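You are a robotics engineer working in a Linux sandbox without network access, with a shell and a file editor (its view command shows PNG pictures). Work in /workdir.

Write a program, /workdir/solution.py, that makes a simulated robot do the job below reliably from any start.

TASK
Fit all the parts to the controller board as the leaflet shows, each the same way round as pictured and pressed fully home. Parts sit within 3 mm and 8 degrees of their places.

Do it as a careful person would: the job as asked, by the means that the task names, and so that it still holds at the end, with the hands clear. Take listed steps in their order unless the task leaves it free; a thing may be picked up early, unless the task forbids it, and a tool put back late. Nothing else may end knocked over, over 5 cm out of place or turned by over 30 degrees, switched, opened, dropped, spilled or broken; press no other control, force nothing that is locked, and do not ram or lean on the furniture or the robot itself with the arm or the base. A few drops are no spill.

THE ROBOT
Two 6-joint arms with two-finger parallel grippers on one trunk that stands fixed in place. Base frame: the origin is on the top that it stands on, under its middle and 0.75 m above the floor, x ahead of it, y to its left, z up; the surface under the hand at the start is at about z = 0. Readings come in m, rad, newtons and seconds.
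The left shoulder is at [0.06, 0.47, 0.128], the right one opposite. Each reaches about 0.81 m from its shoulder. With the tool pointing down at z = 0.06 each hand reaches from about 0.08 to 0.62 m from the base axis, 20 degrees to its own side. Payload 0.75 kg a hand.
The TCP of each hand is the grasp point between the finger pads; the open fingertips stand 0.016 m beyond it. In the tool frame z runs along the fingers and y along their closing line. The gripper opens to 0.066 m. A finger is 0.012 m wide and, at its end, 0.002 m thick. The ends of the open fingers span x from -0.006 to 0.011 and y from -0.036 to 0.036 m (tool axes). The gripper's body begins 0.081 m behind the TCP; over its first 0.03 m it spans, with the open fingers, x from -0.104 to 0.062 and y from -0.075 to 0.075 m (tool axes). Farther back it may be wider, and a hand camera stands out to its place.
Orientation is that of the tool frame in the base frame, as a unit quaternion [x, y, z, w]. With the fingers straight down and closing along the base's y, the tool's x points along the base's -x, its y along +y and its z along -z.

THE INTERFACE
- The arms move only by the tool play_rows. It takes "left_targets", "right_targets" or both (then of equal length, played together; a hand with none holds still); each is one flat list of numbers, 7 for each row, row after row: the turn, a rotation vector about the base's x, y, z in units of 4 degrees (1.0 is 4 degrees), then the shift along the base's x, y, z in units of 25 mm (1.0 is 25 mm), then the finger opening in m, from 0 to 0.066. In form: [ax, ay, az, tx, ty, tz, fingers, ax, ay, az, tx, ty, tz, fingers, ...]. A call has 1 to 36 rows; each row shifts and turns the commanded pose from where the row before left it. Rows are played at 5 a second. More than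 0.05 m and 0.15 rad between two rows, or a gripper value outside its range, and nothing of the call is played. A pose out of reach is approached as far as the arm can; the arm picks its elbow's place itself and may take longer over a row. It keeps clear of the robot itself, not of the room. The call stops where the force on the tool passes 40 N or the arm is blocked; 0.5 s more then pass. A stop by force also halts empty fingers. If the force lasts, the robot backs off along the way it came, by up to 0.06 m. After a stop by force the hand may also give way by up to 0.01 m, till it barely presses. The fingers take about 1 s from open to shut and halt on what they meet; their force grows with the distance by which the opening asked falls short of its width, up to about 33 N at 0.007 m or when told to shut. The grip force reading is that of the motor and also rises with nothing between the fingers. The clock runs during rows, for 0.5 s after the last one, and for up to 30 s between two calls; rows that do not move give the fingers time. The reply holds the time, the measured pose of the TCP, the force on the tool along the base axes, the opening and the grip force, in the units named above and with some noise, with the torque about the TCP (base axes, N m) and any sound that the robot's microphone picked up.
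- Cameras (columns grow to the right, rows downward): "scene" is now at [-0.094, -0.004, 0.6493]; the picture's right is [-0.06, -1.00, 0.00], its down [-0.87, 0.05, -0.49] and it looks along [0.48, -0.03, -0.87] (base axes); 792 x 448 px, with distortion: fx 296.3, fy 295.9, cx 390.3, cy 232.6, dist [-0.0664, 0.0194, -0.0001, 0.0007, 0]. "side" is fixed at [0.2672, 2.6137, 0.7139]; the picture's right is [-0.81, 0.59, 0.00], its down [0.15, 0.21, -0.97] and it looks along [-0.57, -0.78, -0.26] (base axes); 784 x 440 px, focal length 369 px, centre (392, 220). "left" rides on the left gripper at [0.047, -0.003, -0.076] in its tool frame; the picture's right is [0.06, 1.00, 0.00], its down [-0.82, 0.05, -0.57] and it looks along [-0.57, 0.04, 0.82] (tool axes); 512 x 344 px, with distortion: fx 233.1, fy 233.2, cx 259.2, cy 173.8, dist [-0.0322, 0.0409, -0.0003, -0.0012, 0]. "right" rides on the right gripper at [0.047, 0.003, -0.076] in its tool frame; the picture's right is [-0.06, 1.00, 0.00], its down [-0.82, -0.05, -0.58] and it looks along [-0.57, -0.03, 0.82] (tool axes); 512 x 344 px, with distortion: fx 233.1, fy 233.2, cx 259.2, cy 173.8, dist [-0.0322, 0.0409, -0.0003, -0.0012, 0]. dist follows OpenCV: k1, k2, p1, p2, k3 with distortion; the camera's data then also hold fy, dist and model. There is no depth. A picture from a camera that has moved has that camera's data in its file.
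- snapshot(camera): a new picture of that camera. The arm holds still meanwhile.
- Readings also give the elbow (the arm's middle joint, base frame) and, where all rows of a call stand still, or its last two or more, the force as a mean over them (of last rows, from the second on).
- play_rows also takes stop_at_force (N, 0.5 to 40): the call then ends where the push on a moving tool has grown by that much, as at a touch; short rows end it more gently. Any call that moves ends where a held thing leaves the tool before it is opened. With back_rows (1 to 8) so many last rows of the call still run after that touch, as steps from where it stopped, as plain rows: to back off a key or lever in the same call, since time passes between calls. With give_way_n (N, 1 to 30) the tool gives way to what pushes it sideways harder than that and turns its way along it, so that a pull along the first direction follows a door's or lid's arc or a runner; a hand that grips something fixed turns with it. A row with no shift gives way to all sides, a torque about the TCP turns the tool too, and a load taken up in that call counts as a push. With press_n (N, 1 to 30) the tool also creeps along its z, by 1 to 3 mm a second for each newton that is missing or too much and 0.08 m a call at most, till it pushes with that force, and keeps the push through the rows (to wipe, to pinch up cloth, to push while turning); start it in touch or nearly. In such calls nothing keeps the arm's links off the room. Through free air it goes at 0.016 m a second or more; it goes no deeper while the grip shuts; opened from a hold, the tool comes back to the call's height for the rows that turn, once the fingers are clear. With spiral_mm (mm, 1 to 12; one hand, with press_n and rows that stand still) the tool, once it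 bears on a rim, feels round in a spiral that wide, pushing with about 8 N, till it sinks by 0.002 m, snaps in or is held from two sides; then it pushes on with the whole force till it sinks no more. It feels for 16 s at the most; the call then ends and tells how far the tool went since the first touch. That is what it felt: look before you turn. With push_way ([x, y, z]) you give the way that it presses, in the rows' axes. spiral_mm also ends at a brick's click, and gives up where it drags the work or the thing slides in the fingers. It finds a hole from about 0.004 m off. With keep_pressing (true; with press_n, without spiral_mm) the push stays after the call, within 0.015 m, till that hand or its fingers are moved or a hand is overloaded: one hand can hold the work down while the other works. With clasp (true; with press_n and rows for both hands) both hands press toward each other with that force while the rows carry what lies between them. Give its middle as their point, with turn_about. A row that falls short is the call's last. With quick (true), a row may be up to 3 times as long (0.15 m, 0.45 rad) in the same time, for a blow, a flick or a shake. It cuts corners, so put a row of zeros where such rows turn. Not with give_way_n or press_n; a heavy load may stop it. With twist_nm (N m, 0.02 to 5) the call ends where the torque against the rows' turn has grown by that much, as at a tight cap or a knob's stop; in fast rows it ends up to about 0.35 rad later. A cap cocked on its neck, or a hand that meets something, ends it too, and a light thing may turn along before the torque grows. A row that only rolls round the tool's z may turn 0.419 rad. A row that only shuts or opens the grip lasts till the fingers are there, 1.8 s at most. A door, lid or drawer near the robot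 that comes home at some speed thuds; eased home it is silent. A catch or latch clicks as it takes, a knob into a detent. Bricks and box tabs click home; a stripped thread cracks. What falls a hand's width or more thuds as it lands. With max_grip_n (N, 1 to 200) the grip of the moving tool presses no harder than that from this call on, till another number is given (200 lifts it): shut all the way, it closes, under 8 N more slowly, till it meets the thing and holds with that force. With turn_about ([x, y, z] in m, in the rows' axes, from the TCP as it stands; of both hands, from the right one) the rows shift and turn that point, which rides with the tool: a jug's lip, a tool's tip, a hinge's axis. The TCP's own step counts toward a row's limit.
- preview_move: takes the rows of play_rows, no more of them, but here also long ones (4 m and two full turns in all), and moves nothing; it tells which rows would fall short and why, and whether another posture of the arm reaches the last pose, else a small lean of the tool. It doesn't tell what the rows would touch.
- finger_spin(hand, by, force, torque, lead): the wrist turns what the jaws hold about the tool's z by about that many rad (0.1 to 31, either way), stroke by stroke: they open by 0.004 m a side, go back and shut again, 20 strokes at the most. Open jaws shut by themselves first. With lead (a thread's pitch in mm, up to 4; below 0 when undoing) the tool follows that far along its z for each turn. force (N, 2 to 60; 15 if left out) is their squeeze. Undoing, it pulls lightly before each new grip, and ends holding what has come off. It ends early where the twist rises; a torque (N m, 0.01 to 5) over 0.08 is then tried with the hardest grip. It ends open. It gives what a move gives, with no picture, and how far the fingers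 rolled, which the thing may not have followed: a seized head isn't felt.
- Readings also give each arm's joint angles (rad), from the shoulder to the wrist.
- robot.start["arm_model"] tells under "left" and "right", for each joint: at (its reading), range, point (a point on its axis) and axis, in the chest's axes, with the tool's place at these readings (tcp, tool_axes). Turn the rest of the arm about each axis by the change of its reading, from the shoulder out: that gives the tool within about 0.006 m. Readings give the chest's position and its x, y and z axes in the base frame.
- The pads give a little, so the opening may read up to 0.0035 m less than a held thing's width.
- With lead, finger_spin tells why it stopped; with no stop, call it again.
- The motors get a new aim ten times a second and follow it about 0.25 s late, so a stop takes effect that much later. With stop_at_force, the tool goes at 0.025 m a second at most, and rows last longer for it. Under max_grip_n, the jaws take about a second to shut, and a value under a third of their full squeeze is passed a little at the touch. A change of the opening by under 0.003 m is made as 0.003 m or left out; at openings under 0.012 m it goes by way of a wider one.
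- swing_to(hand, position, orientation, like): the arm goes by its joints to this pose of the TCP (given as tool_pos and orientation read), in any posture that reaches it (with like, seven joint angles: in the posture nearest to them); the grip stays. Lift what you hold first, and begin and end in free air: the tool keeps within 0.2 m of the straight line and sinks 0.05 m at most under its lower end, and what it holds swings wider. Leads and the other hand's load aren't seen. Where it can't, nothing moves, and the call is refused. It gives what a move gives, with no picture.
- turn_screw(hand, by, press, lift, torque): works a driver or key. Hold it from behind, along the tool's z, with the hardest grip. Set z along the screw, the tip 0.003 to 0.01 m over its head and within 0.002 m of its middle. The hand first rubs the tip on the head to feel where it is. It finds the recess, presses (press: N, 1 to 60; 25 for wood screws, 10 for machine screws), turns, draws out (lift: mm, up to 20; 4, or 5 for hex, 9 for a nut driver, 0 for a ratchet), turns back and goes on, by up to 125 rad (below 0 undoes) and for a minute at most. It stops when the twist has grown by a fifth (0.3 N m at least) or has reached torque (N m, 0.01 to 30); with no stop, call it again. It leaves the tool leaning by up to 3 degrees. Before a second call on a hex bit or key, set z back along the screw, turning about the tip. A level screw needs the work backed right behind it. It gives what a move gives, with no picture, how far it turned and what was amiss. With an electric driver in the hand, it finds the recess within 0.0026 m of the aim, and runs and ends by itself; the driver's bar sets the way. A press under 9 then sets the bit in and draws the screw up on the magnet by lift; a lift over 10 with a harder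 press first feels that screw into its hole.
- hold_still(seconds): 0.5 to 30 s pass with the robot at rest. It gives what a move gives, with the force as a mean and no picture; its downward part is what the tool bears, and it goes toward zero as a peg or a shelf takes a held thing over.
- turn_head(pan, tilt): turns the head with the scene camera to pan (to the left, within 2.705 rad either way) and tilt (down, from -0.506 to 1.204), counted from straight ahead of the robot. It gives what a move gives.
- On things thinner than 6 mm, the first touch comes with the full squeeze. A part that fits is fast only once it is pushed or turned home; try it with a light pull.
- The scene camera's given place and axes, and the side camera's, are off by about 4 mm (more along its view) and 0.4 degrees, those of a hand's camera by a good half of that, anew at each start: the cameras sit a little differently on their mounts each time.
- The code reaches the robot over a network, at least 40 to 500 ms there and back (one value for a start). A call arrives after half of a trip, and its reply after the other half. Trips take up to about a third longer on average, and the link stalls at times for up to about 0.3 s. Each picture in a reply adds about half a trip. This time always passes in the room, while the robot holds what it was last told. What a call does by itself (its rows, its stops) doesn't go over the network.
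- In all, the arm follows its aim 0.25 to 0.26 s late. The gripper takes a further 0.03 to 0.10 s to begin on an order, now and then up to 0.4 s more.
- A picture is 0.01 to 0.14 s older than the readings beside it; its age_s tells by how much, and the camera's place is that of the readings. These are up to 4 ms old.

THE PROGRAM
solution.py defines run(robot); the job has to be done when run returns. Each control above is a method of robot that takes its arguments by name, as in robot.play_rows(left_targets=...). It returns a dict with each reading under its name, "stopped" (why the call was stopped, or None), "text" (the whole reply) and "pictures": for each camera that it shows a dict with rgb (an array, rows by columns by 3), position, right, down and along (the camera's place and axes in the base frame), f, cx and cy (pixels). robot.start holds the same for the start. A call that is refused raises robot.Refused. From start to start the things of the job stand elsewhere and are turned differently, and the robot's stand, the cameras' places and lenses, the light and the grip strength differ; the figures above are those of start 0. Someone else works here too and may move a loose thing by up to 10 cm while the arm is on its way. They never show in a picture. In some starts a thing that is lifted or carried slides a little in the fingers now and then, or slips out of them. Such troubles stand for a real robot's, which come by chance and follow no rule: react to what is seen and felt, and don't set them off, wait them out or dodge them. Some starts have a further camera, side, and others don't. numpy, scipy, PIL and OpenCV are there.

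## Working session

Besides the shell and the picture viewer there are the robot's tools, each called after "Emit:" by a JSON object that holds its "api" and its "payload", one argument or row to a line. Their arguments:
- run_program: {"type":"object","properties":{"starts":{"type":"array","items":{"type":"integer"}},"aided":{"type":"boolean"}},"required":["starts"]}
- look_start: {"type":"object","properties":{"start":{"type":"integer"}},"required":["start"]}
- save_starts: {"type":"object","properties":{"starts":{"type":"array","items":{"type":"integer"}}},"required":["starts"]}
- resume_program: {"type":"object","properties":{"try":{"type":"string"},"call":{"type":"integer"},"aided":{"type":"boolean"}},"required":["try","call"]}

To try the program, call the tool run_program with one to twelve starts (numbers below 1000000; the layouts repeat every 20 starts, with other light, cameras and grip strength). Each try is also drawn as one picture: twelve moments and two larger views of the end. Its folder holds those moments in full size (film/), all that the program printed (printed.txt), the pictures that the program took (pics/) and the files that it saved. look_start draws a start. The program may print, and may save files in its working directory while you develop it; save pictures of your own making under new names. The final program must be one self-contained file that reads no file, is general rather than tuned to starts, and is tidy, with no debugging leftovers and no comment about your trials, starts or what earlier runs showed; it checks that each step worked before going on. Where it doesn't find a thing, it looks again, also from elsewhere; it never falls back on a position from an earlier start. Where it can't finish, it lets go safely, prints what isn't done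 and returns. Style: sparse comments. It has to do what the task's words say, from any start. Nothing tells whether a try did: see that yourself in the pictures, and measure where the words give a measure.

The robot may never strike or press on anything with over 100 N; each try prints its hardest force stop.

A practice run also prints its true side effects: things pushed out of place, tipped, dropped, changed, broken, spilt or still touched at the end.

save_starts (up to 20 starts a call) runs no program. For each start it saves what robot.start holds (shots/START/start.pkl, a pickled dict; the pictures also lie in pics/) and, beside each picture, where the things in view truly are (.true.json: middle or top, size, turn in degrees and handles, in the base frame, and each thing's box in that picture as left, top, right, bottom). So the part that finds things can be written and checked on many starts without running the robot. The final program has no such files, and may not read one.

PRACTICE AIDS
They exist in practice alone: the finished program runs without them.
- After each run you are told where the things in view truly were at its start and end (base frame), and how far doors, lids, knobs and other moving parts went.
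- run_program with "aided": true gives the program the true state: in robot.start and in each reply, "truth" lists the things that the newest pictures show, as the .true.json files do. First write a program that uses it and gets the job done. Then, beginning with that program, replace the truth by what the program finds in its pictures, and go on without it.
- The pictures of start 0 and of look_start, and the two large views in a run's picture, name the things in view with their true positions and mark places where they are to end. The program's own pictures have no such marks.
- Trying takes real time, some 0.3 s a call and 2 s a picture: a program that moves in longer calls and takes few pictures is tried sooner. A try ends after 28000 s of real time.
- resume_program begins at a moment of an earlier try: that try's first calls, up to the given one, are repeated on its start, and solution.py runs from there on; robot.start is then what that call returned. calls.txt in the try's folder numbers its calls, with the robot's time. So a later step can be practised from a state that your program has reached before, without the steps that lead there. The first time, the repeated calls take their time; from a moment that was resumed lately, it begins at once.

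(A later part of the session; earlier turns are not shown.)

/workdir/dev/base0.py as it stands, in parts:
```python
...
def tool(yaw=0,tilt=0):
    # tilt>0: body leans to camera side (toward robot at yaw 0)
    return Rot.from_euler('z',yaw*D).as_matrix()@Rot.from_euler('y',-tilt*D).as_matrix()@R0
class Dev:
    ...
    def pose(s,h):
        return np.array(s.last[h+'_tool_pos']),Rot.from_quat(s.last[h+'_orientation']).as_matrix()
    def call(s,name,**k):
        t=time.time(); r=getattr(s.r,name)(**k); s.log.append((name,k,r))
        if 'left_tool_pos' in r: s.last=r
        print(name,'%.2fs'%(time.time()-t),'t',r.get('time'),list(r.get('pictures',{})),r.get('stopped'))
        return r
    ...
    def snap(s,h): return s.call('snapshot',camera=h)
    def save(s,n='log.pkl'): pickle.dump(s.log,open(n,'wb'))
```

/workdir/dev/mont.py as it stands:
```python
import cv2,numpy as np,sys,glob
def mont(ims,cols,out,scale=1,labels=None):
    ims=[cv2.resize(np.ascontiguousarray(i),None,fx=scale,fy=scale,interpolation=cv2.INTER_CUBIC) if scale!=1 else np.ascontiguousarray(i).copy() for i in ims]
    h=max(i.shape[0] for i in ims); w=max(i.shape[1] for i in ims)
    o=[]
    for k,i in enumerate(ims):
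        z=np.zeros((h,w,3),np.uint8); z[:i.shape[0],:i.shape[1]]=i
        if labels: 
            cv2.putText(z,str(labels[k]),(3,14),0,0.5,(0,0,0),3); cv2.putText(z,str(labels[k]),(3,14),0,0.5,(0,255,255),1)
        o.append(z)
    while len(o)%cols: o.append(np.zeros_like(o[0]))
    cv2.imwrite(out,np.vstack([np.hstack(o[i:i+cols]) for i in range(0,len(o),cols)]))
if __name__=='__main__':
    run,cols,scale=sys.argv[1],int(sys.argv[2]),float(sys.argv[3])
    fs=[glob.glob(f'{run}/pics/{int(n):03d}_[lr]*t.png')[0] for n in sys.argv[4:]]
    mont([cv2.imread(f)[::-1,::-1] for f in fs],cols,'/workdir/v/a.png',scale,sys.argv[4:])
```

View /workdir/v/a.png

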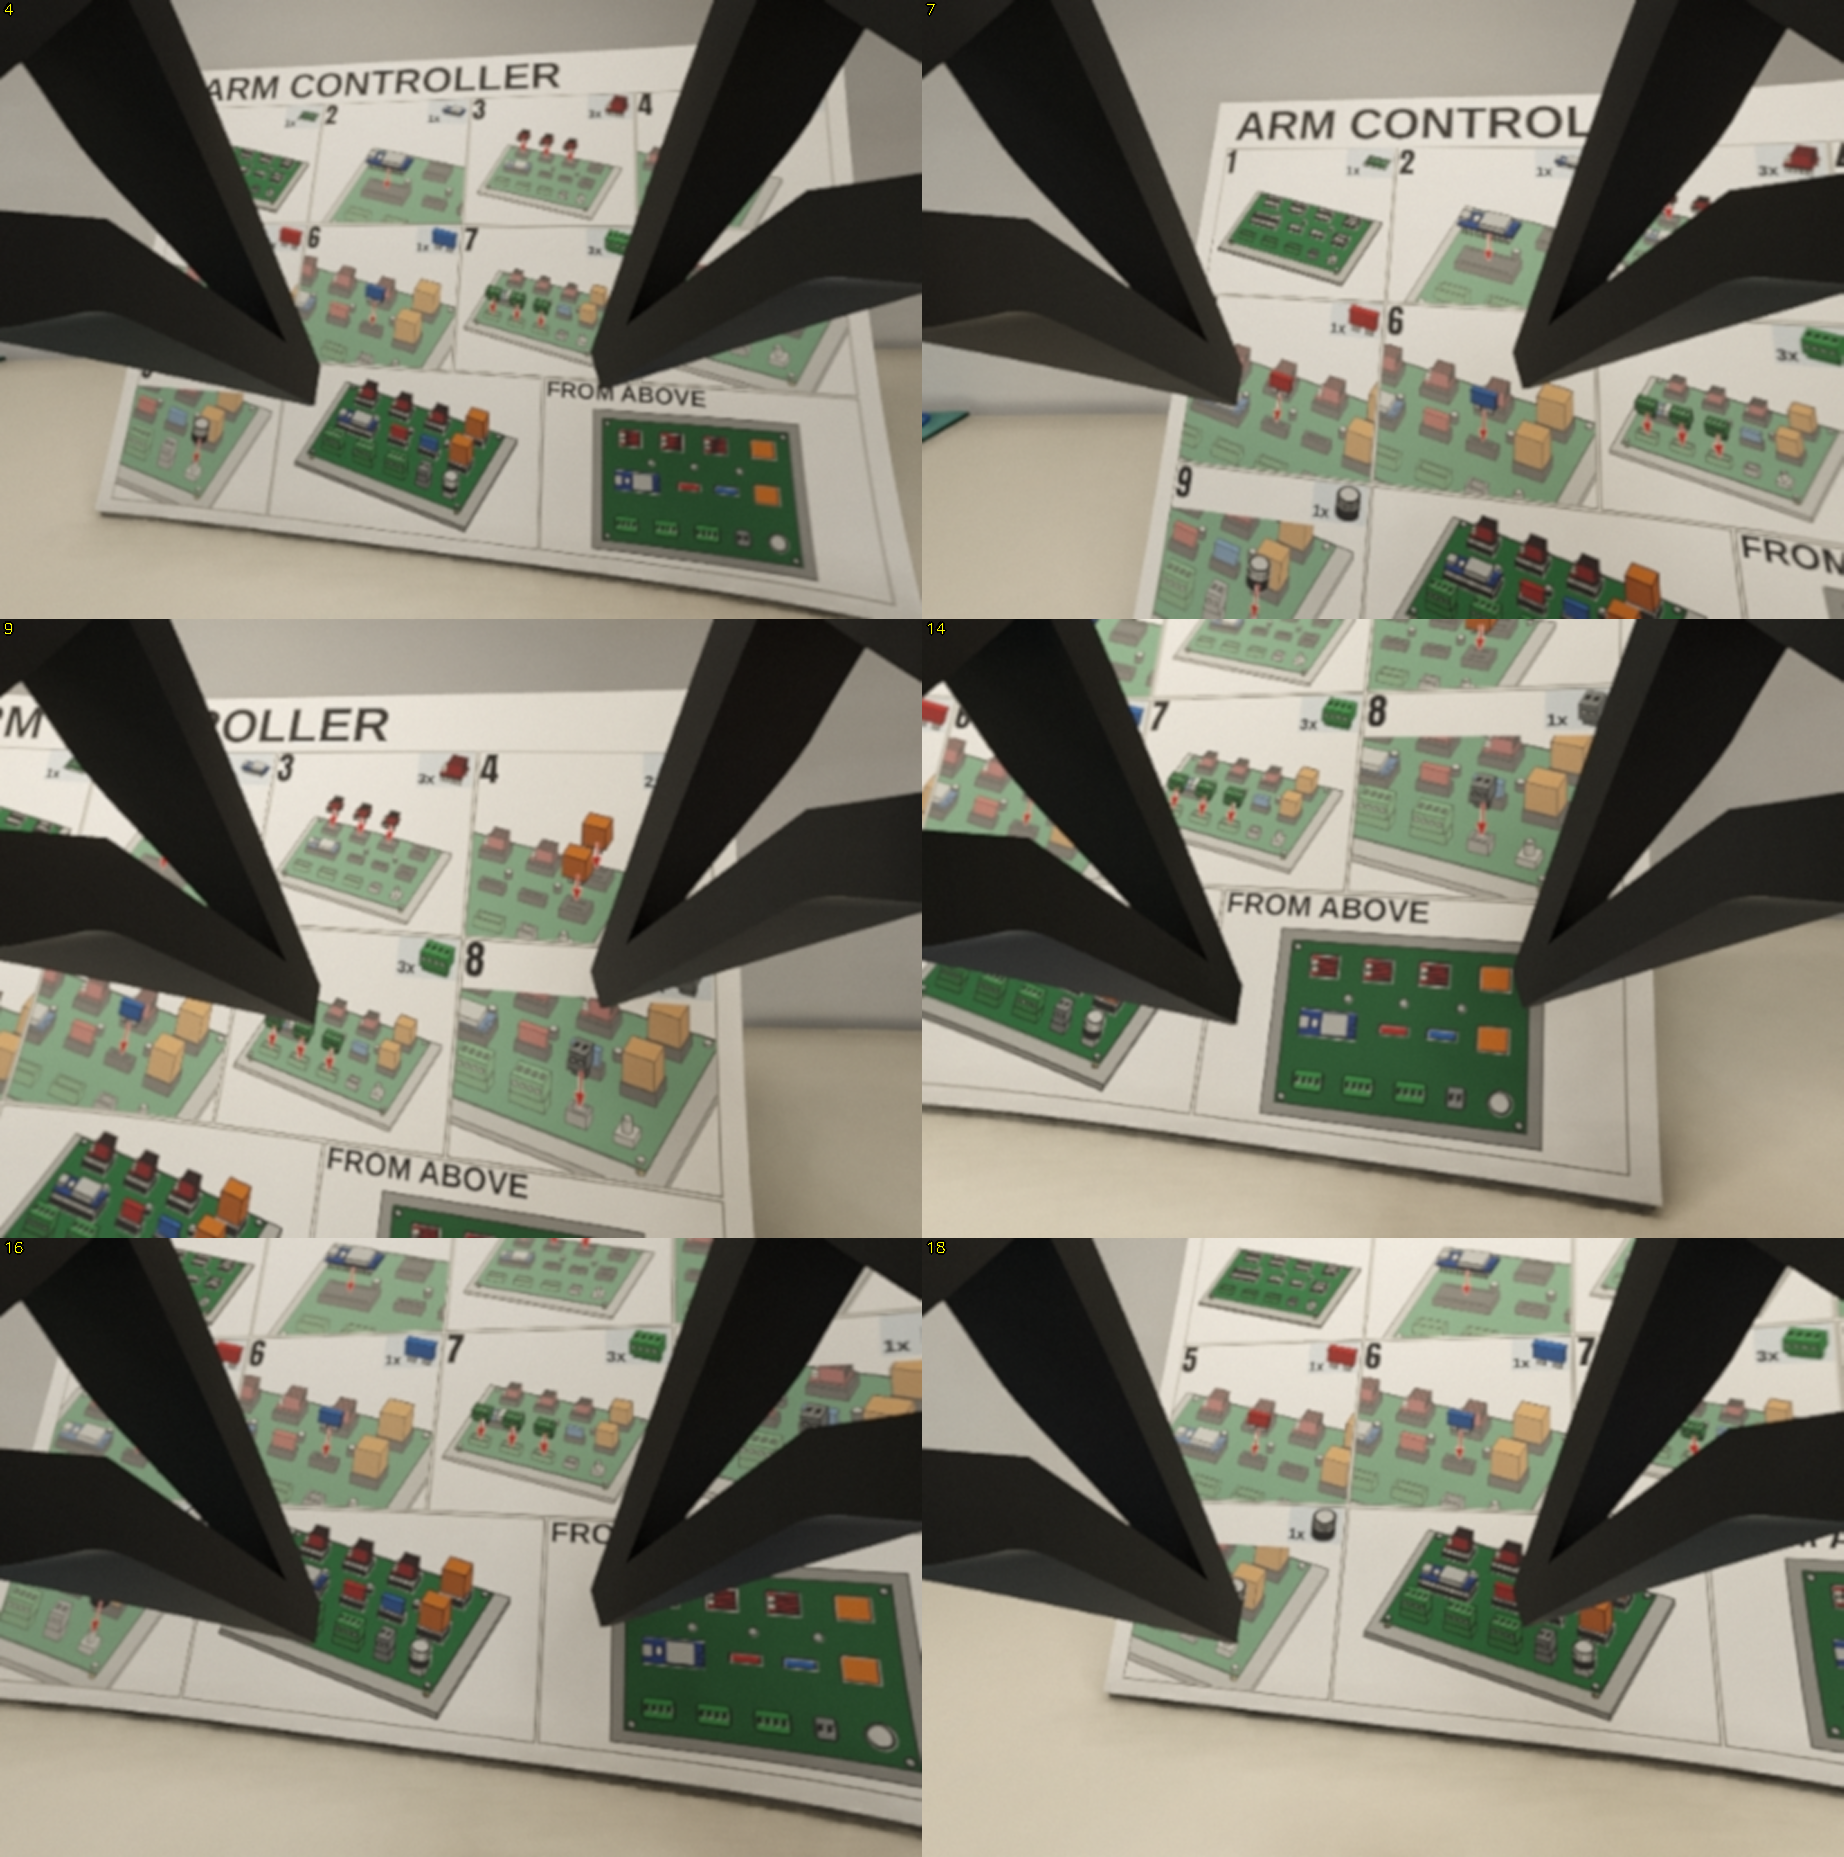

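```bash
cd /workdir; python3 dev/mont.py runs/002_start0 2 1.6 23 27 30 32
```

```text
(no output)
```

View /workdir/v/a.png

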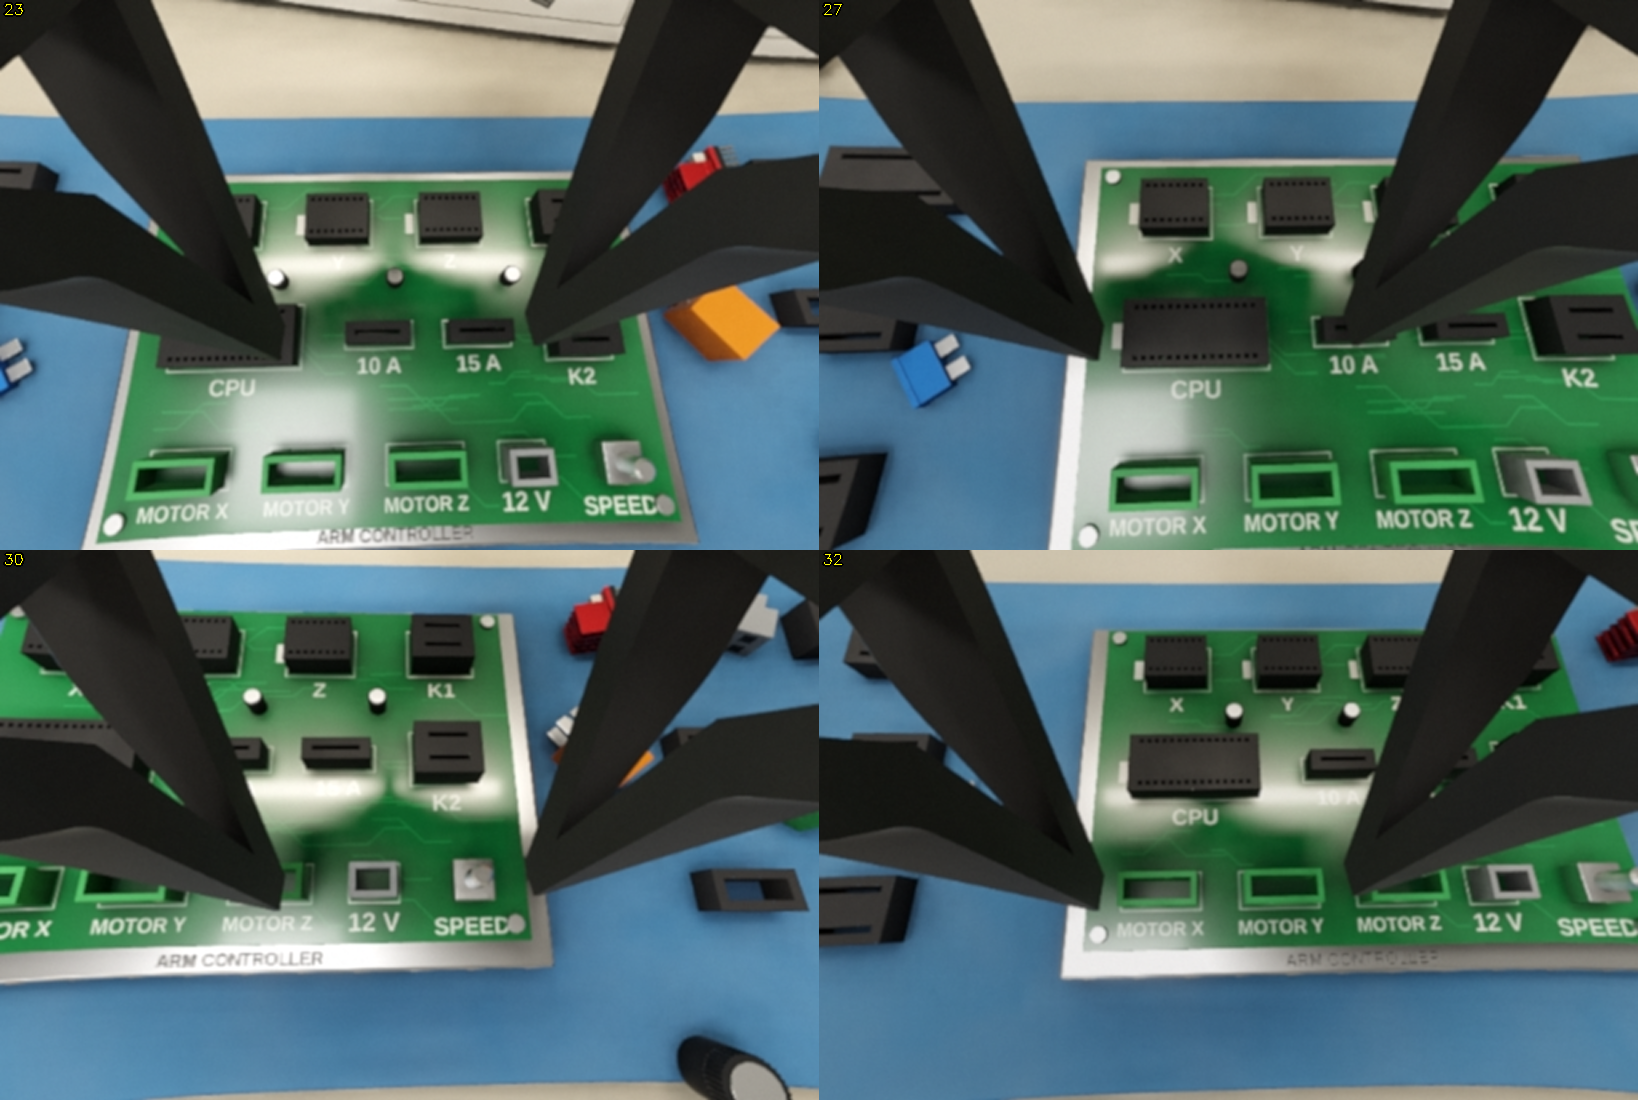

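```bash
cd /workdir; python3 -c "
import pickle
L=pickle.load(open('runs/002_start0/log.pkl','rb'))
r=L[-1][2]
print(type(r['truth']))
for t in (r['truth'] if isinstance(r['truth'],list) else r['truth'].items()): print(t)
print({k:v for k,v in r['pictures']['right'].items() if k!='rgb'})
print(L[-2][2]['truth'])
"; python3 -c "
import cv2; print(cv2.imread('/workdir/runs/002_start0/film.png').shape, cv2.imread('/workdir/runs/002_start0/film/11_29s.png').shape)"
```

```text
<class 'list'>
{'name': 'processor module', 'centre': [0.275, 0.251, 0.008], 'size': [0.044, 0.018, 0.016], 'yaw': 58.0, 'tilt': 180, 'foot_top_z': [0.0, 0.016]}
{'name': 'driver module', 'centre': [0.391, -0.205, 0.014], 'size': [0.02, 0.015, 0.023], 'yaw': -174.0, 'tilt': 95, 'foot_top_z': [0.005, 0.022]}
{'name': 'driver module', 'centre': [0.364, 0.235, 0.012], 'size': [0.02, 0.015, 0.023], 'yaw': 78.0, 'tilt': 180, 'foot_top_z': [0.0, 0.023]}
{'name': 'driver module', 'centre': [0.45, 0.158, 0.012], 'size': [0.02, 0.015, 0.023], 'yaw': 78.0, 'tilt': 180, 'foot_top_z': [0.0, 0.023]}
{'name': 'plug-in relay', 'centre': [0.331, -0.193, 0.014], 'size': [0.02, 0.016, 0.032], 'yaw': -53.0, 'tilt': 90, 'foot_top_z': [0.006, 0.022]}
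{'name': 'plug-in relay', 'centre': [0.399, -0.328, 0.014], 'size': [0.02, 0.016, 0.032], 'yaw': -55.0, 'tilt': 90, 'foot_top_z': [0.006, 0.022]}
{'name': 'blade fuse', 'centre': [0.312, 0.172, 0.008], 'size': [0.019, 0.005, 0.019], 'yaw': -61.0, 'tilt': 90, 'foot_top_z': [0.006, 0.011]}
{'name': 'blade fuse', 'centre': [0.316, 0.076, 0.008], 'size': [0.019, 0.005, 0.019], 'yaw': -145.0, 'tilt': 90, 'foot_top_z': [0.006, 0.011]}
{'name': 'terminal plug', 'centre': [0.343, -0.39, 0.007], 'size': [0.021, 0.014, 0.022], 'yaw': -67.0, 'tilt': 90, 'foot_top_z': [0.0, 0.014]}
{'name': 'terminal plug', 'centre': [0.398, -0.374, 0.007], 'size': [0.021, 0.014, 0.022], 'yaw': -156.0, 'tilt': 90, 'foot_top_z': [0.0, 0.014]}
{'name': 'terminal plug', 'centre': [0.316, -0.268, 0.013], 'size': [0.021, 0.014, 0.022], 'yaw': -36.0, 'tilt': 90, 'foot_top_z': [0.006, 0.02]}
{'name': 'power plug', 'centre': [0.391, -0.268, 0.012], 'size': [0.011, 0.014, 0.022], 'yaw': -21.0, 'tilt': 90, 'foot_top_z': [0.006, 0.017]}
{'name': 'speed knob', 'centre': [0.225, -0.216, 0.014], 'size': [0.017, 0.017, 0.016], 'yaw': 58.0, 'tilt': 0, 'foot_top_z': [0.006, 0.022]}
{'name': 'controller board', 'centre': [0.325, -0.07, 0.023], 'size': [0.2, 0.14, 0.033], 'yaw': -90.0, 'tilt': 0, 'foot_top_z': [0.006, 0.039]}
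{'name': 'controller kit board', 'centre': [0.325, -0.07, 0.008], 'size': [0.58, 0.21, 0.016], 'yaw': -90.0, 'tilt': 0, 'foot_top_z': [0.0, 0.016]}
{'name': 'controller leaflet', 'centre': [0.579, -0.153, 0.133], 'size': [0.42, 0.193, 0.265], 'yaw': -99.0, 'tilt': 0, 'foot_top_z': [0.0, 0.265]}
{'position': array([ 0.322 , -0.0222,  0.1332]), 'right': array([ 0.0596,  0.9982, -0.0023]), 'down': array([ 0.8176, -0.0475,  0.5739]), 'along': array([ 0.5728, -0.036 , -0.819 ]), 'f': 233.1, 'cx': 259.2, 'cy': 173.8, 'fy': 233.2, 'dist': array([-0.0322,  0.0409, -0.0003, -0.0012,  0.    ]), 'model': 'radial', 'age_s': 0.044}
[{'name': 'processor module', 'centre': [0.275, 0.251, 0.008], 'size': [0.044, 0.018, 0.016], 'yaw': 58.0, 'tilt': 180, 'foot_top_z': [0.0, 0.016]}, {'name': 'driver module', 'centre': [0.391, -0.205, 0.014], 'size': [0.02, 0.015, 0.023], 'yaw': -174.0, 'tilt': 95, 'foot_top_z': [0.005, 0.022]}, {'name': 'driver module', 'centre': [0.364, 0.235, 0.012], 'size': [0.02, 0.015, 0.023], 'yaw': 78.0, 'tilt': 180, 'foot_top_z': [0.0, 0.023]}, {'name': 'driver module', 'centre': [0.45, 0.158, 0.012], 'size': [0.02, 0.015, 0.023], 'yaw': 78.0, 'tilt': 180, 'foot_top_z': [0.0, 0.023]}, {'name': 'plug-in relay', 'centre': [0.331, -0.193, 0.014], 'size': [0.02, 0.016, 0.032], 'yaw': -53.0, 'tilt': 90, 'foot_top_z': [0.006, 0.022]}, {'name': 'plug-in relay', 'centre': [0.399, -0.328, 0.014], 'size': [0.02, 0.016, 0.032], 'yaw': -55.0, 'tilt': 90, 'foot_top_z': [0.006, 0.022]}, {'name': 'blade fuse', 'centre': [0.312, 0.172, 0.008], 'size': [0.019, 0.005, 0.019], 'yaw': -61.0, 'tilt': 90, 'foot_top_z': [0.006, 0.011]}, {'name': 'blade fuse', 'centre': [0.316, 0.076, 0.008], 'size': [0.019, 0.005, 0.019], 'yaw': -145.0, 'tilt': 90, 'foot_top_z': [0.006, 0.011]}, {'name':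 'terminal plug', 'centre': [0.343, -0.39, 0.007], 'size': [0.021, 0.014, 0.022], 'yaw': -67.0, 'tilt': 90, 'foot_top_z': [0.0, 0.014]}, {'name': 'terminal plug', 'centre': [0.398, -0.374, 0.007], 'size': [0.021, 0.014, 0.022], 'yaw': -156.0, 'tilt': 90, 'foot_top_z': [0.0, 0.014]}, {'name': 'terminal plug', 'centre': [0.316, -0.268, 0.013], 'size': [0.021, 0.014, 0.022], 'yaw': -36.0, 'tilt': 90, 'foot_top_z': [0.006, 0.02]}, {'name': 'power plug', 'centre': [0.391, -0.268, 0.012], 'size': [0.011, 0.014, 0.022], 'yaw': -21.0, 'tilt': 90, 'foot_top_z': [0.006, 0.017]}, {'name': 'speed knob', 'centre': [0.225, -0.216, 0.014], 'size': [0.017, 0.017, 0.016], 'yaw': 58.0, 'tilt': 0, 'foot_top_z': [0.006, 0.022]}, {'name': 'controller board', 'centre': [0.325, -0.07, 0.023], 'size': [0.2, 0.14, 0.033], 'yaw': -90.0, 'tilt': 0, 'foot_top_z': [0.006, 0.039]}, {'name': 'controller kit board', 'centre': [0.325, -0.07, 0.008], 'size': [0.58, 0.21, 0.016], 'yaw': -90.0, 'tilt': 0, 'foot_top_z': [0.0, 0.016]}, {'name': 'controller leaflet', 'centre': [0.579, -0.153, 0.133], 'size': [0.42, 0.193, 0.265], 'yaw': -99.0, 'tilt': 0, 'foot_top_z': [0.0, 0.265]}]
(1000, 1280, 3) (400, 640, 3)
```

View /workdir/runs/002_start0/film.png

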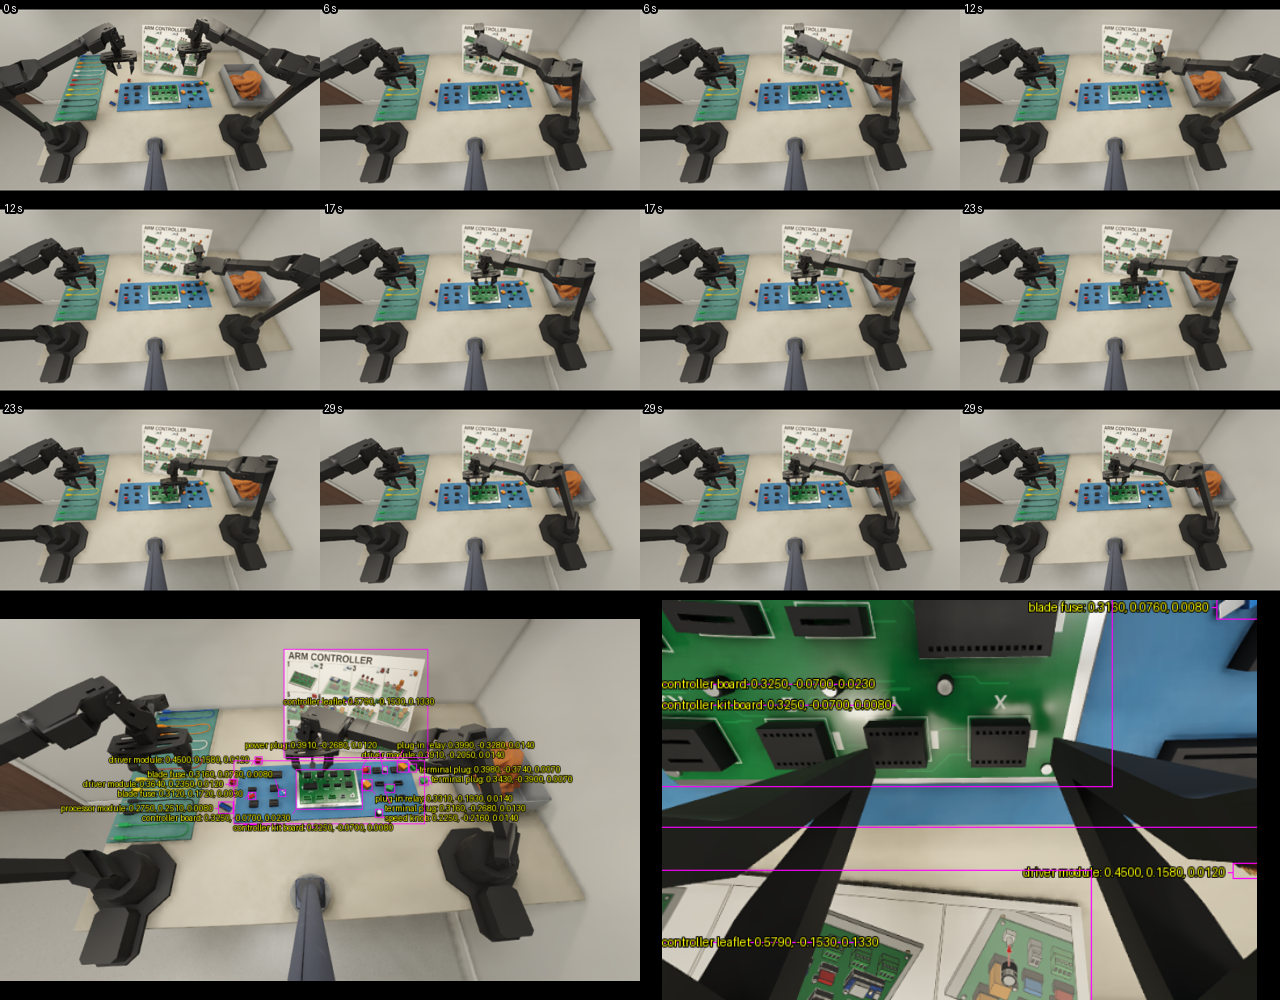

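```bash
cd /workdir; python3 -c "
import cv2,numpy as np,json,pickle
for s in range(20):
    o=[]
    P=pickle.load(open(f'shots/{s}/start.pkl','rb'))['pictures']
    for c in ['left','right']:
        im=P[c]['rgb'].astype(np.float32).mean(2)
        # finger edge width
        ws=[]
        for v in range(230,330,3):
            row=im[v,40:260]; g=np.diff(row); k=np.argmax(g)
            if 6<k<len(g)-7: ws.append((row[k+6]-row[k-5])/g[k])
        noise=np.std((im-cv2.GaussianBlur(im,(0,0),2))[300:330,20:60])
        o.append('%s w %.2f noise %.1f mean %.0f f %.1f cx %.1f'%(c,np.median(ws),noise,np.percentile(im,80),P[c]['f'],P[c]['cx']))
    print(s,o)
"
```

```text
0 ['left w 2.59 noise 1.2 mean 178 f 233.1 cx 259.2', 'right w 2.49 noise 8.9 mean 149 f 233.1 cx 259.2']
1 ['left w 1.44 noise 1.0 mean 168 f 233.1 cx 259.2', 'right w 2.29 noise 9.4 mean 161 f 233.1 cx 259.2']
2 ['left w 2.35 noise 7.8 mean 140 f 233.1 cx 259.2', 'right w 2.20 noise 11.9 mean 161 f 233.1 cx 259.2']
3 ['left w 2.63 noise 1.0 mean 168 f 233.1 cx 259.2', 'right w 1.58 noise 11.1 mean 137 f 233.1 cx 259.2']
4 ['left w 3.17 noise 0.6 mean 191 f 233.1 cx 259.2', 'right w 1.91 noise 10.8 mean 236 f 233.1 cx 259.2']
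5 ['left w 1.70 noise 1.3 mean 182 f 233.1 cx 259.2', 'right w 1.15 noise 8.9 mean 157 f 233.1 cx 259.2']
6 ['left w 1.19 noise 1.2 mean 175 f 233.1 cx 259.2', 'right w 1.74 noise 11.7 mean 171 f 233.1 cx 259.2']
7 ['left w 1.57 noise 0.6 mean 168 f 233.1 cx 259.2', 'right w 2.19 noise 9.2 mean 189 f 233.1 cx 259.2']
8 ['left w 2.71 noise 2.0 mean 153 f 233.1 cx 259.2', 'right w 1.51 noise 9.6 mean 156 f 233.1 cx 259.2']
9 ['left w 2.25 noise 1.3 mean 163 f 233.1 cx 259.2', 'right w 2.36 noise 9.4 mean 160 f 233.1 cx 259.2']
10 ['left w 2.09 noise 2.3 mean 160 f 233.1 cx 259.2', 'right w 1.33 noise 12.0 mean 153 f 233.1 cx 259.2']
11 ['left w 2.20 noise 1.5 mean 169 f 233.1 cx 259.2', 'right w 0.97 noise 10.5 mean 116 f 233.1 cx 259.2']
12 ['left w 1.79 noise 5.3 mean 153 f 233.1 cx 259.2', 'right w 1.86 noise 11.4 mean 165 f 233.1 cx 259.2']
13 ['left w 2.50 noise 8.2 mean 180 f 233.1 cx 259.2', 'right w 1.64 noise 6.6 mean 160 f 233.1 cx 259.2']
14 ['left w 2.09 noise 2.0 mean 169 f 233.1 cx 259.2', 'right w 1.49 noise 10.2 mean 153 f 233.1 cx 259.2']
15 ['left w 1.66 noise 1.8 mean 184 f 233.1 cx 259.2', 'right w 2.36 noise 9.5 mean 173 f 233.1 cx 259.2']
16 ['left w 1.89 noise 0.7 mean 176 f 233.1 cx 259.2', 'right w 2.28 noise 9.2 mean 164 f 233.1 cx 259.2']
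17 ['left w 1.50 noise 1.8 mean 145 f 233.1 cx 259.2', 'right w 1.29 noise 11.7 mean 138 f 233.1 cx 259.2']
18 ['left w 1.90 noise 3.4 mean 170 f 233.1 cx 259.2', 'right w 1.69 noise 10.7 mean 156 f 233.1 cx 259.2']
19 ['left w 1.97 noise 2.1 mean 198 f 233.1 cx 259.2', 'right w 1.28 noise 15.4 mean 212 f 233.1 cx 259.2']
```

```bash
cd /workdir; cat > dev/t1.py <<'EOF'
import pickle,numpy as np
from scipy.spatial.transform import Rotation as Rot
np.set_printoptions(precision=4,suppress=True,linewidth=150)
def fk(m,q):
    R=np.eye(3);t=np.zeros(3)
    for i in range(7):
        a=np.array(m['axis'][i]); 
        if not a.any(): continue
        a=a/np.linalg.norm(a); p=np.array(m['point'][i]); Ri=Rot.from_rotvec(a*(q[i]-m['at'][i])).as_matrix()
        t=t+R@(p-Ri@p); R=R@Ri
    return R@np.array(m['tcp'])+t+[0,0,0.128], R@np.array(m['tool_axes']).T
for s in range(4):
  st=pickle.load(open(f'shots/{s}/start.pkl','rb'))
  for h in('left','right'):
    m=st['arm_model'][h]
    print(h,*fk(m,np.zeros(7))[0], fk(m,np.zeros(7))[1].ravel())
    P=np.array(m['point']); print('  ',np.linalg.norm(P[3]-P[1]),np.linalg.norm(P[5]-P[3]),np.linalg.norm(m['tcp']-P[5]))
L=pickle.load(open('runs/002_start0/log.pkl','rb'))
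m=L[0][2]['arm_model']['right']
for n,k,r in L:
    if n=='play_rows':
        p,R=fk(m,r['right_joint angles']); last=r
        print((p-r['right_tool_pos'])*1000, Rot.from_matrix(R@Rot.from_quat(r['right_orientation']).as_matrix().T).as_rotvec()*57.3,r['right_joint angles'])
    if n=='snapshot' and 'right' in r['pictures']:
        c=r['pictures']['right']; R=Rot.from_quat(last['right_orientation']).as_matrix()
        print('      cam',R.T@(c['position']-last['right_tool_pos']),R.T@c['along'],R.T@c['right'])
EOF
python3 dev/t1.py | head -40
```

```text
left 0.11950298108020119 0.4699264952967852 0.9277780351882947 [ 1.      0.0007 -0.0008 -0.0007  1.     -0.      0.0008 -0.      1.    ]
   0.30588025434800464 0.3000229824530114 0.19972503598697885
right 0.11948965866273559 -0.4699652550825377 0.9278198118320831 [ 1.     -0.0007 -0.0007  0.0007  1.     -0.0001  0.0008  0.      1.    ]
   0.30589810394966493 0.30004059725310506 0.19972443516004745
left 0.11947507851934608 0.4700133791191459 0.9278142662357193 [ 1.      0.0007 -0.0008 -0.0007  1.     -0.      0.0008  0.      1.    ]
   0.30587920818519193 0.3000531452926298 0.19972253252950703
right 0.11959023660510937 -0.4699891463345283 0.9277718889832698 [ 1.     -0.0008 -0.0008  0.0008  1.     -0.      0.0008 -0.      1.    ]
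   0.3059338817457132 0.2999656813703861 0.19972766458355237
left 0.11938040058224553 0.46997643054955407 0.9278902571059912 [ 1.      0.0008 -0.0008 -0.0008  1.      0.      0.0007 -0.0001  1.    ]
   0.30585548875244983 0.30004962922823286 0.1998282512559223
right 0.11940140503840052 -0.46998320002825217 0.9278707817414564 [ 1.     -0.0008 -0.0008  0.0008  1.     -0.0001  0.0009  0.      1.    ]
   0.30592631465763126 0.2999702985297044 0.19982544882972242
left 0.11941223643848425 0.4700415777751294 0.9277450822472607 [ 1.      0.0006 -0.0009 -0.0006  1.     -0.      0.0009  0.      1.    ]
   0.3058804014643632 0.29999764999079576 0.19971374514539555
right 0.11939520218028837 -0.4700172621899695 0.927768469599588 [ 1.     -0.0007 -0.0008  0.0006  1.     -0.0001  0.0008  0.0001  1.    ]
   0.3058176090417293 0.3000586109412626 0.1997320455009661
[ 0.3238 -0.1141 -0.0605] [-0.0532 -0.0434 -0.1075] [0.724, 0.18, 0.0, 1.368, 0.0, 1.607, 0.719]
[-0.0515  0.2526 -0.2237] [-0.002  -0.0331  0.08  ] [0.96, 0.15, 0.0, 1.719, -0.599, 0.979, 1.229]
      cam [ 0.0462  0.0022 -0.0743] [-0.5769 -0.0352  0.8159] [-0.0585  0.9983  0.0018]
[-0.1162  0.0923  0.8607] [ 0.0647 -0.0887  0.0576] [0.96, 0.572, 0.0, 0.962, -0.517, 1.269, 1.023]
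      cam [ 0.0459  0.0027 -0.0756] [-0.5745 -0.0348  0.8177] [-0.0591  0.9983  0.001 ]
[-0.3428 -0.3751 -0.6421] [-0.0288  0.121   0.0065] [0.637, 0.068, 0.0, 1.723, -0.45, 0.906, 0.834]
      cam [ 0.0475  0.0018 -0.075 ] [-0.5728 -0.034   0.819 ] [-0.0584  0.9983  0.0006]
[-0.2614  0.187  -0.1508] [-0.0482 -0.0612  0.0258] [0.826, 0.267, 0.0, 1.442, -0.501, 1.051, 0.984]
      cam [ 0.046   0.0024 -0.0752] [-0.5754 -0.0368  0.817 ] [-0.0608  0.9982  0.0022]
[ 0.4891 -0.5403  0.2395] [ 0.0596  0.0433 -0.0177] [0.668, 0.091, 0.0, 2.047, -0.656, 0.62, 1.134]
      cam [ 0.0464  0.0019 -0.0752] [-0.5733 -0.0337  0.8186] [-0.0582  0.9983  0.0002]
[ 0.1944 -0.7472 -0.5956] [-0.066   0.0416 -0.0182] [0.864, 0.276, 0.0, 1.777, -0.668, 0.784, 1.265]
      cam [ 0.0462  0.0022 -0.075 ] [-0.5744 -0.0354  0.8178] [-0.0602  0.9982  0.0012]
[ 0.237  -0.2038  0.0039] [-0.0316 -0.0599 -0.0248] [0.998, 0.517, 0.0, 1.384, -0.623, 0.979, 1.278]
      cam [ 0.0461  0.003  -0.0753] [-0.575  -0.036   0.8173] [-0.0606  0.9982  0.0014]
[0.1581 0.0324 0.0036] [ 0.0816 -0.0006 -0.033 ] [0.983, 0.475, 0.0, 1.302, -0.012, 1.391, 0.983]
      cam [ 0.0464  0.0025 -0.0759] [-0.5728 -0.0354  0.8188] [-0.0614  0.9981  0.0001]
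[-0.0413  0.3069  0.0506] [0.1019 0.0788 0.0419] [0.869, 0.644, 0.0, 1.173, 0.257, 1.553, 0.843]
      cam [ 0.0463  0.0026 -0.0763] [-0.5708 -0.033   0.8203] [-0.0595  0.9982 -0.0012]
[-0.2214  0.1586 -0.0401] [-0.0567 -0.0645  0.0286] [0.803, 0.553, 0.0, 1.398, 0.251, 1.459, 0.75]
      cam [ 0.0465  0.0019 -0.0754] [-0.5744 -0.0368  0.8177] [-0.0622  0.9981  0.0013]
[-0.3447  0.1738 -0.0222] [-0.021  -0.0013 -0.0141] [0.925, 0.827, 0.0, 0.881, 0.272, 1.646, 0.922]
      cam [ 0.0462  0.0028 -0.0762] [-0.5749 -0.0358  0.8175] [-0.0611  0.9981  0.0007]
[-0.0864 -0.1248  0.1758] [0.1003 0.0424 0.0532] [0.867, 0.469, 0.0, 1.538, 0.269, 1.388, 0.792]
```

```bash
cd /workdir; cat > dev/kin0.py <<'EOF'
def rz(a): c,s=np.cos(a),np.sin(a); return np.array([[c,-s,0],[s,c,0],[0,0,1]])
def ry(a): c,s=np.cos(a),np.sin(a); return np.array([[c,0,s],[0,1,0],[-s,0,c]])
SH={'left':np.array([.06,.47,.128]),'right':np.array([.06,-.47,.128])}
LO=np.array([-3.05,-1.815,.035,-3.05,-1.83,-3.05]);HI=np.array([3.05,1.22,3.107,3.05,2.2,3.05])
def fk(h,q):
    A=rz(q[0])@ry(q[1]); p=SH[h]+A@[.0595,0,.3]; A=A@ry(q[2]); p=p+A@[0,0,.3]; A=A@rz(q[3])@ry(q[4])@rz(q[5])
    return p+A@[0,0,.1997],A
def ik(h,p,R):
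    w=p-.1997*R[:,2]-SH[h]; q0=np.arctan2(w[1],w[0]); r=np.hypot(w[0],w[1]); L=np.hypot(.0595,.3); f=np.arctan2(.0595,.3)
    c=(w@w-L*L-.09)/(2*L*.3)
    if abs(c)>1: return None
    e=np.arccos(c); q1=np.arctan2(r,w[2])-np.arctan2(.3*np.sin(e),L+.3*np.cos(e))-f; q2=e+f
    M=(rz(q0)@ry(q1+q2)).T@R
    return np.array([q0,q1,q2,np.arctan2(M[1,2],M[0,2]),np.arccos(M[2,2]),np.arctan2(M[2,1],-M[2,0])])
def okq(q): return q is not None and (q>LO+.1).all() and (q<HI-.1).all() and q[4]>.25 and q[2]>.5 and abs(q[3])<1.9
def goj(d,h,p,R,op=None,still=2):
    q0=ik(h,*d.cmd[h]); q1=ik(h,np.array(p),R)
    if op is not None: d.op[h]=op
    p0=d.cmd[h][0]
    for n in range(1,60):
        P=[(p0+(p-p0)*t,fk(h,q0+(q1-q0)*t)[1]) for t in np.linspace(0,1,n+1)]; P[0]=d.cmd[h]
        rows=[(Rot.from_matrix(b[1]@a[1].T).as_rotvec(),b[0]-a[0]) for a,b in zip(P,P[1:])]
        if all(np.linalg.norm(w)<.14 and np.linalg.norm(t)<.04 for w,t in rows): break
    rows=[list(w/(4*D))+list(t/.025)+[d.op[h]] for w,t in rows]+[[0]*6+[d.op[h]]]*still
    while rows:
        r=d.call('play_rows',**{h+'_targets':[float(x) for row in rows[:36] for x in row]}); rows=rows[36:]
    d.cmd[h]=(np.array(p),R); d.log[-1][1]['cmd']=(h,np.array(p),R)
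    q,Q=d.pose(h); print('  err',np.round((q-p)*1000,1),np.round(Rot.from_matrix(Q@R.T).as_rotvec()/D,1),'F',r[h+'_force'],r[h+'_opening'])
    return r
EOF
cat dev/base0.py dev/kin0.py > solution.py; cat >> solution.py <<'EOF'
def run(robot):
    d=Dev(robot); rng=np.random.default_rng(1)
    B=[t for t in robot.start['truth'] if t['name']=='controller board'][0]['centre']
    park={'left':np.array([.2,.38,.2]),'right':np.array([.2,-.38,.2])}
    for h,o in (('left','right'),('right','left')):
        goj(d,o,park[o],tool(0,0))
        views=[]
        while len(views)<45:
            yaw=rng.uniform(-100,100); tilt=rng.uniform(-35,40)
            p=np.array([B[0]+rng.uniform(-.07,.05),B[1]+rng.uniform(-.09,.09),rng.choice([.072,.072,.072,.1,.14,.2])])
            R=tool(yaw,tilt)
            if okq(ik(h,p,R)): views.append((yaw,p,R))
        views.sort(key=lambda v:v[0])
        for y,p,R in views:
            goj(d,h,p,R); d.snap(h)
        goj(d,h,np.r_[p[:2],.2],R)
    d.save()
EOF
```

```text
(no output)
```

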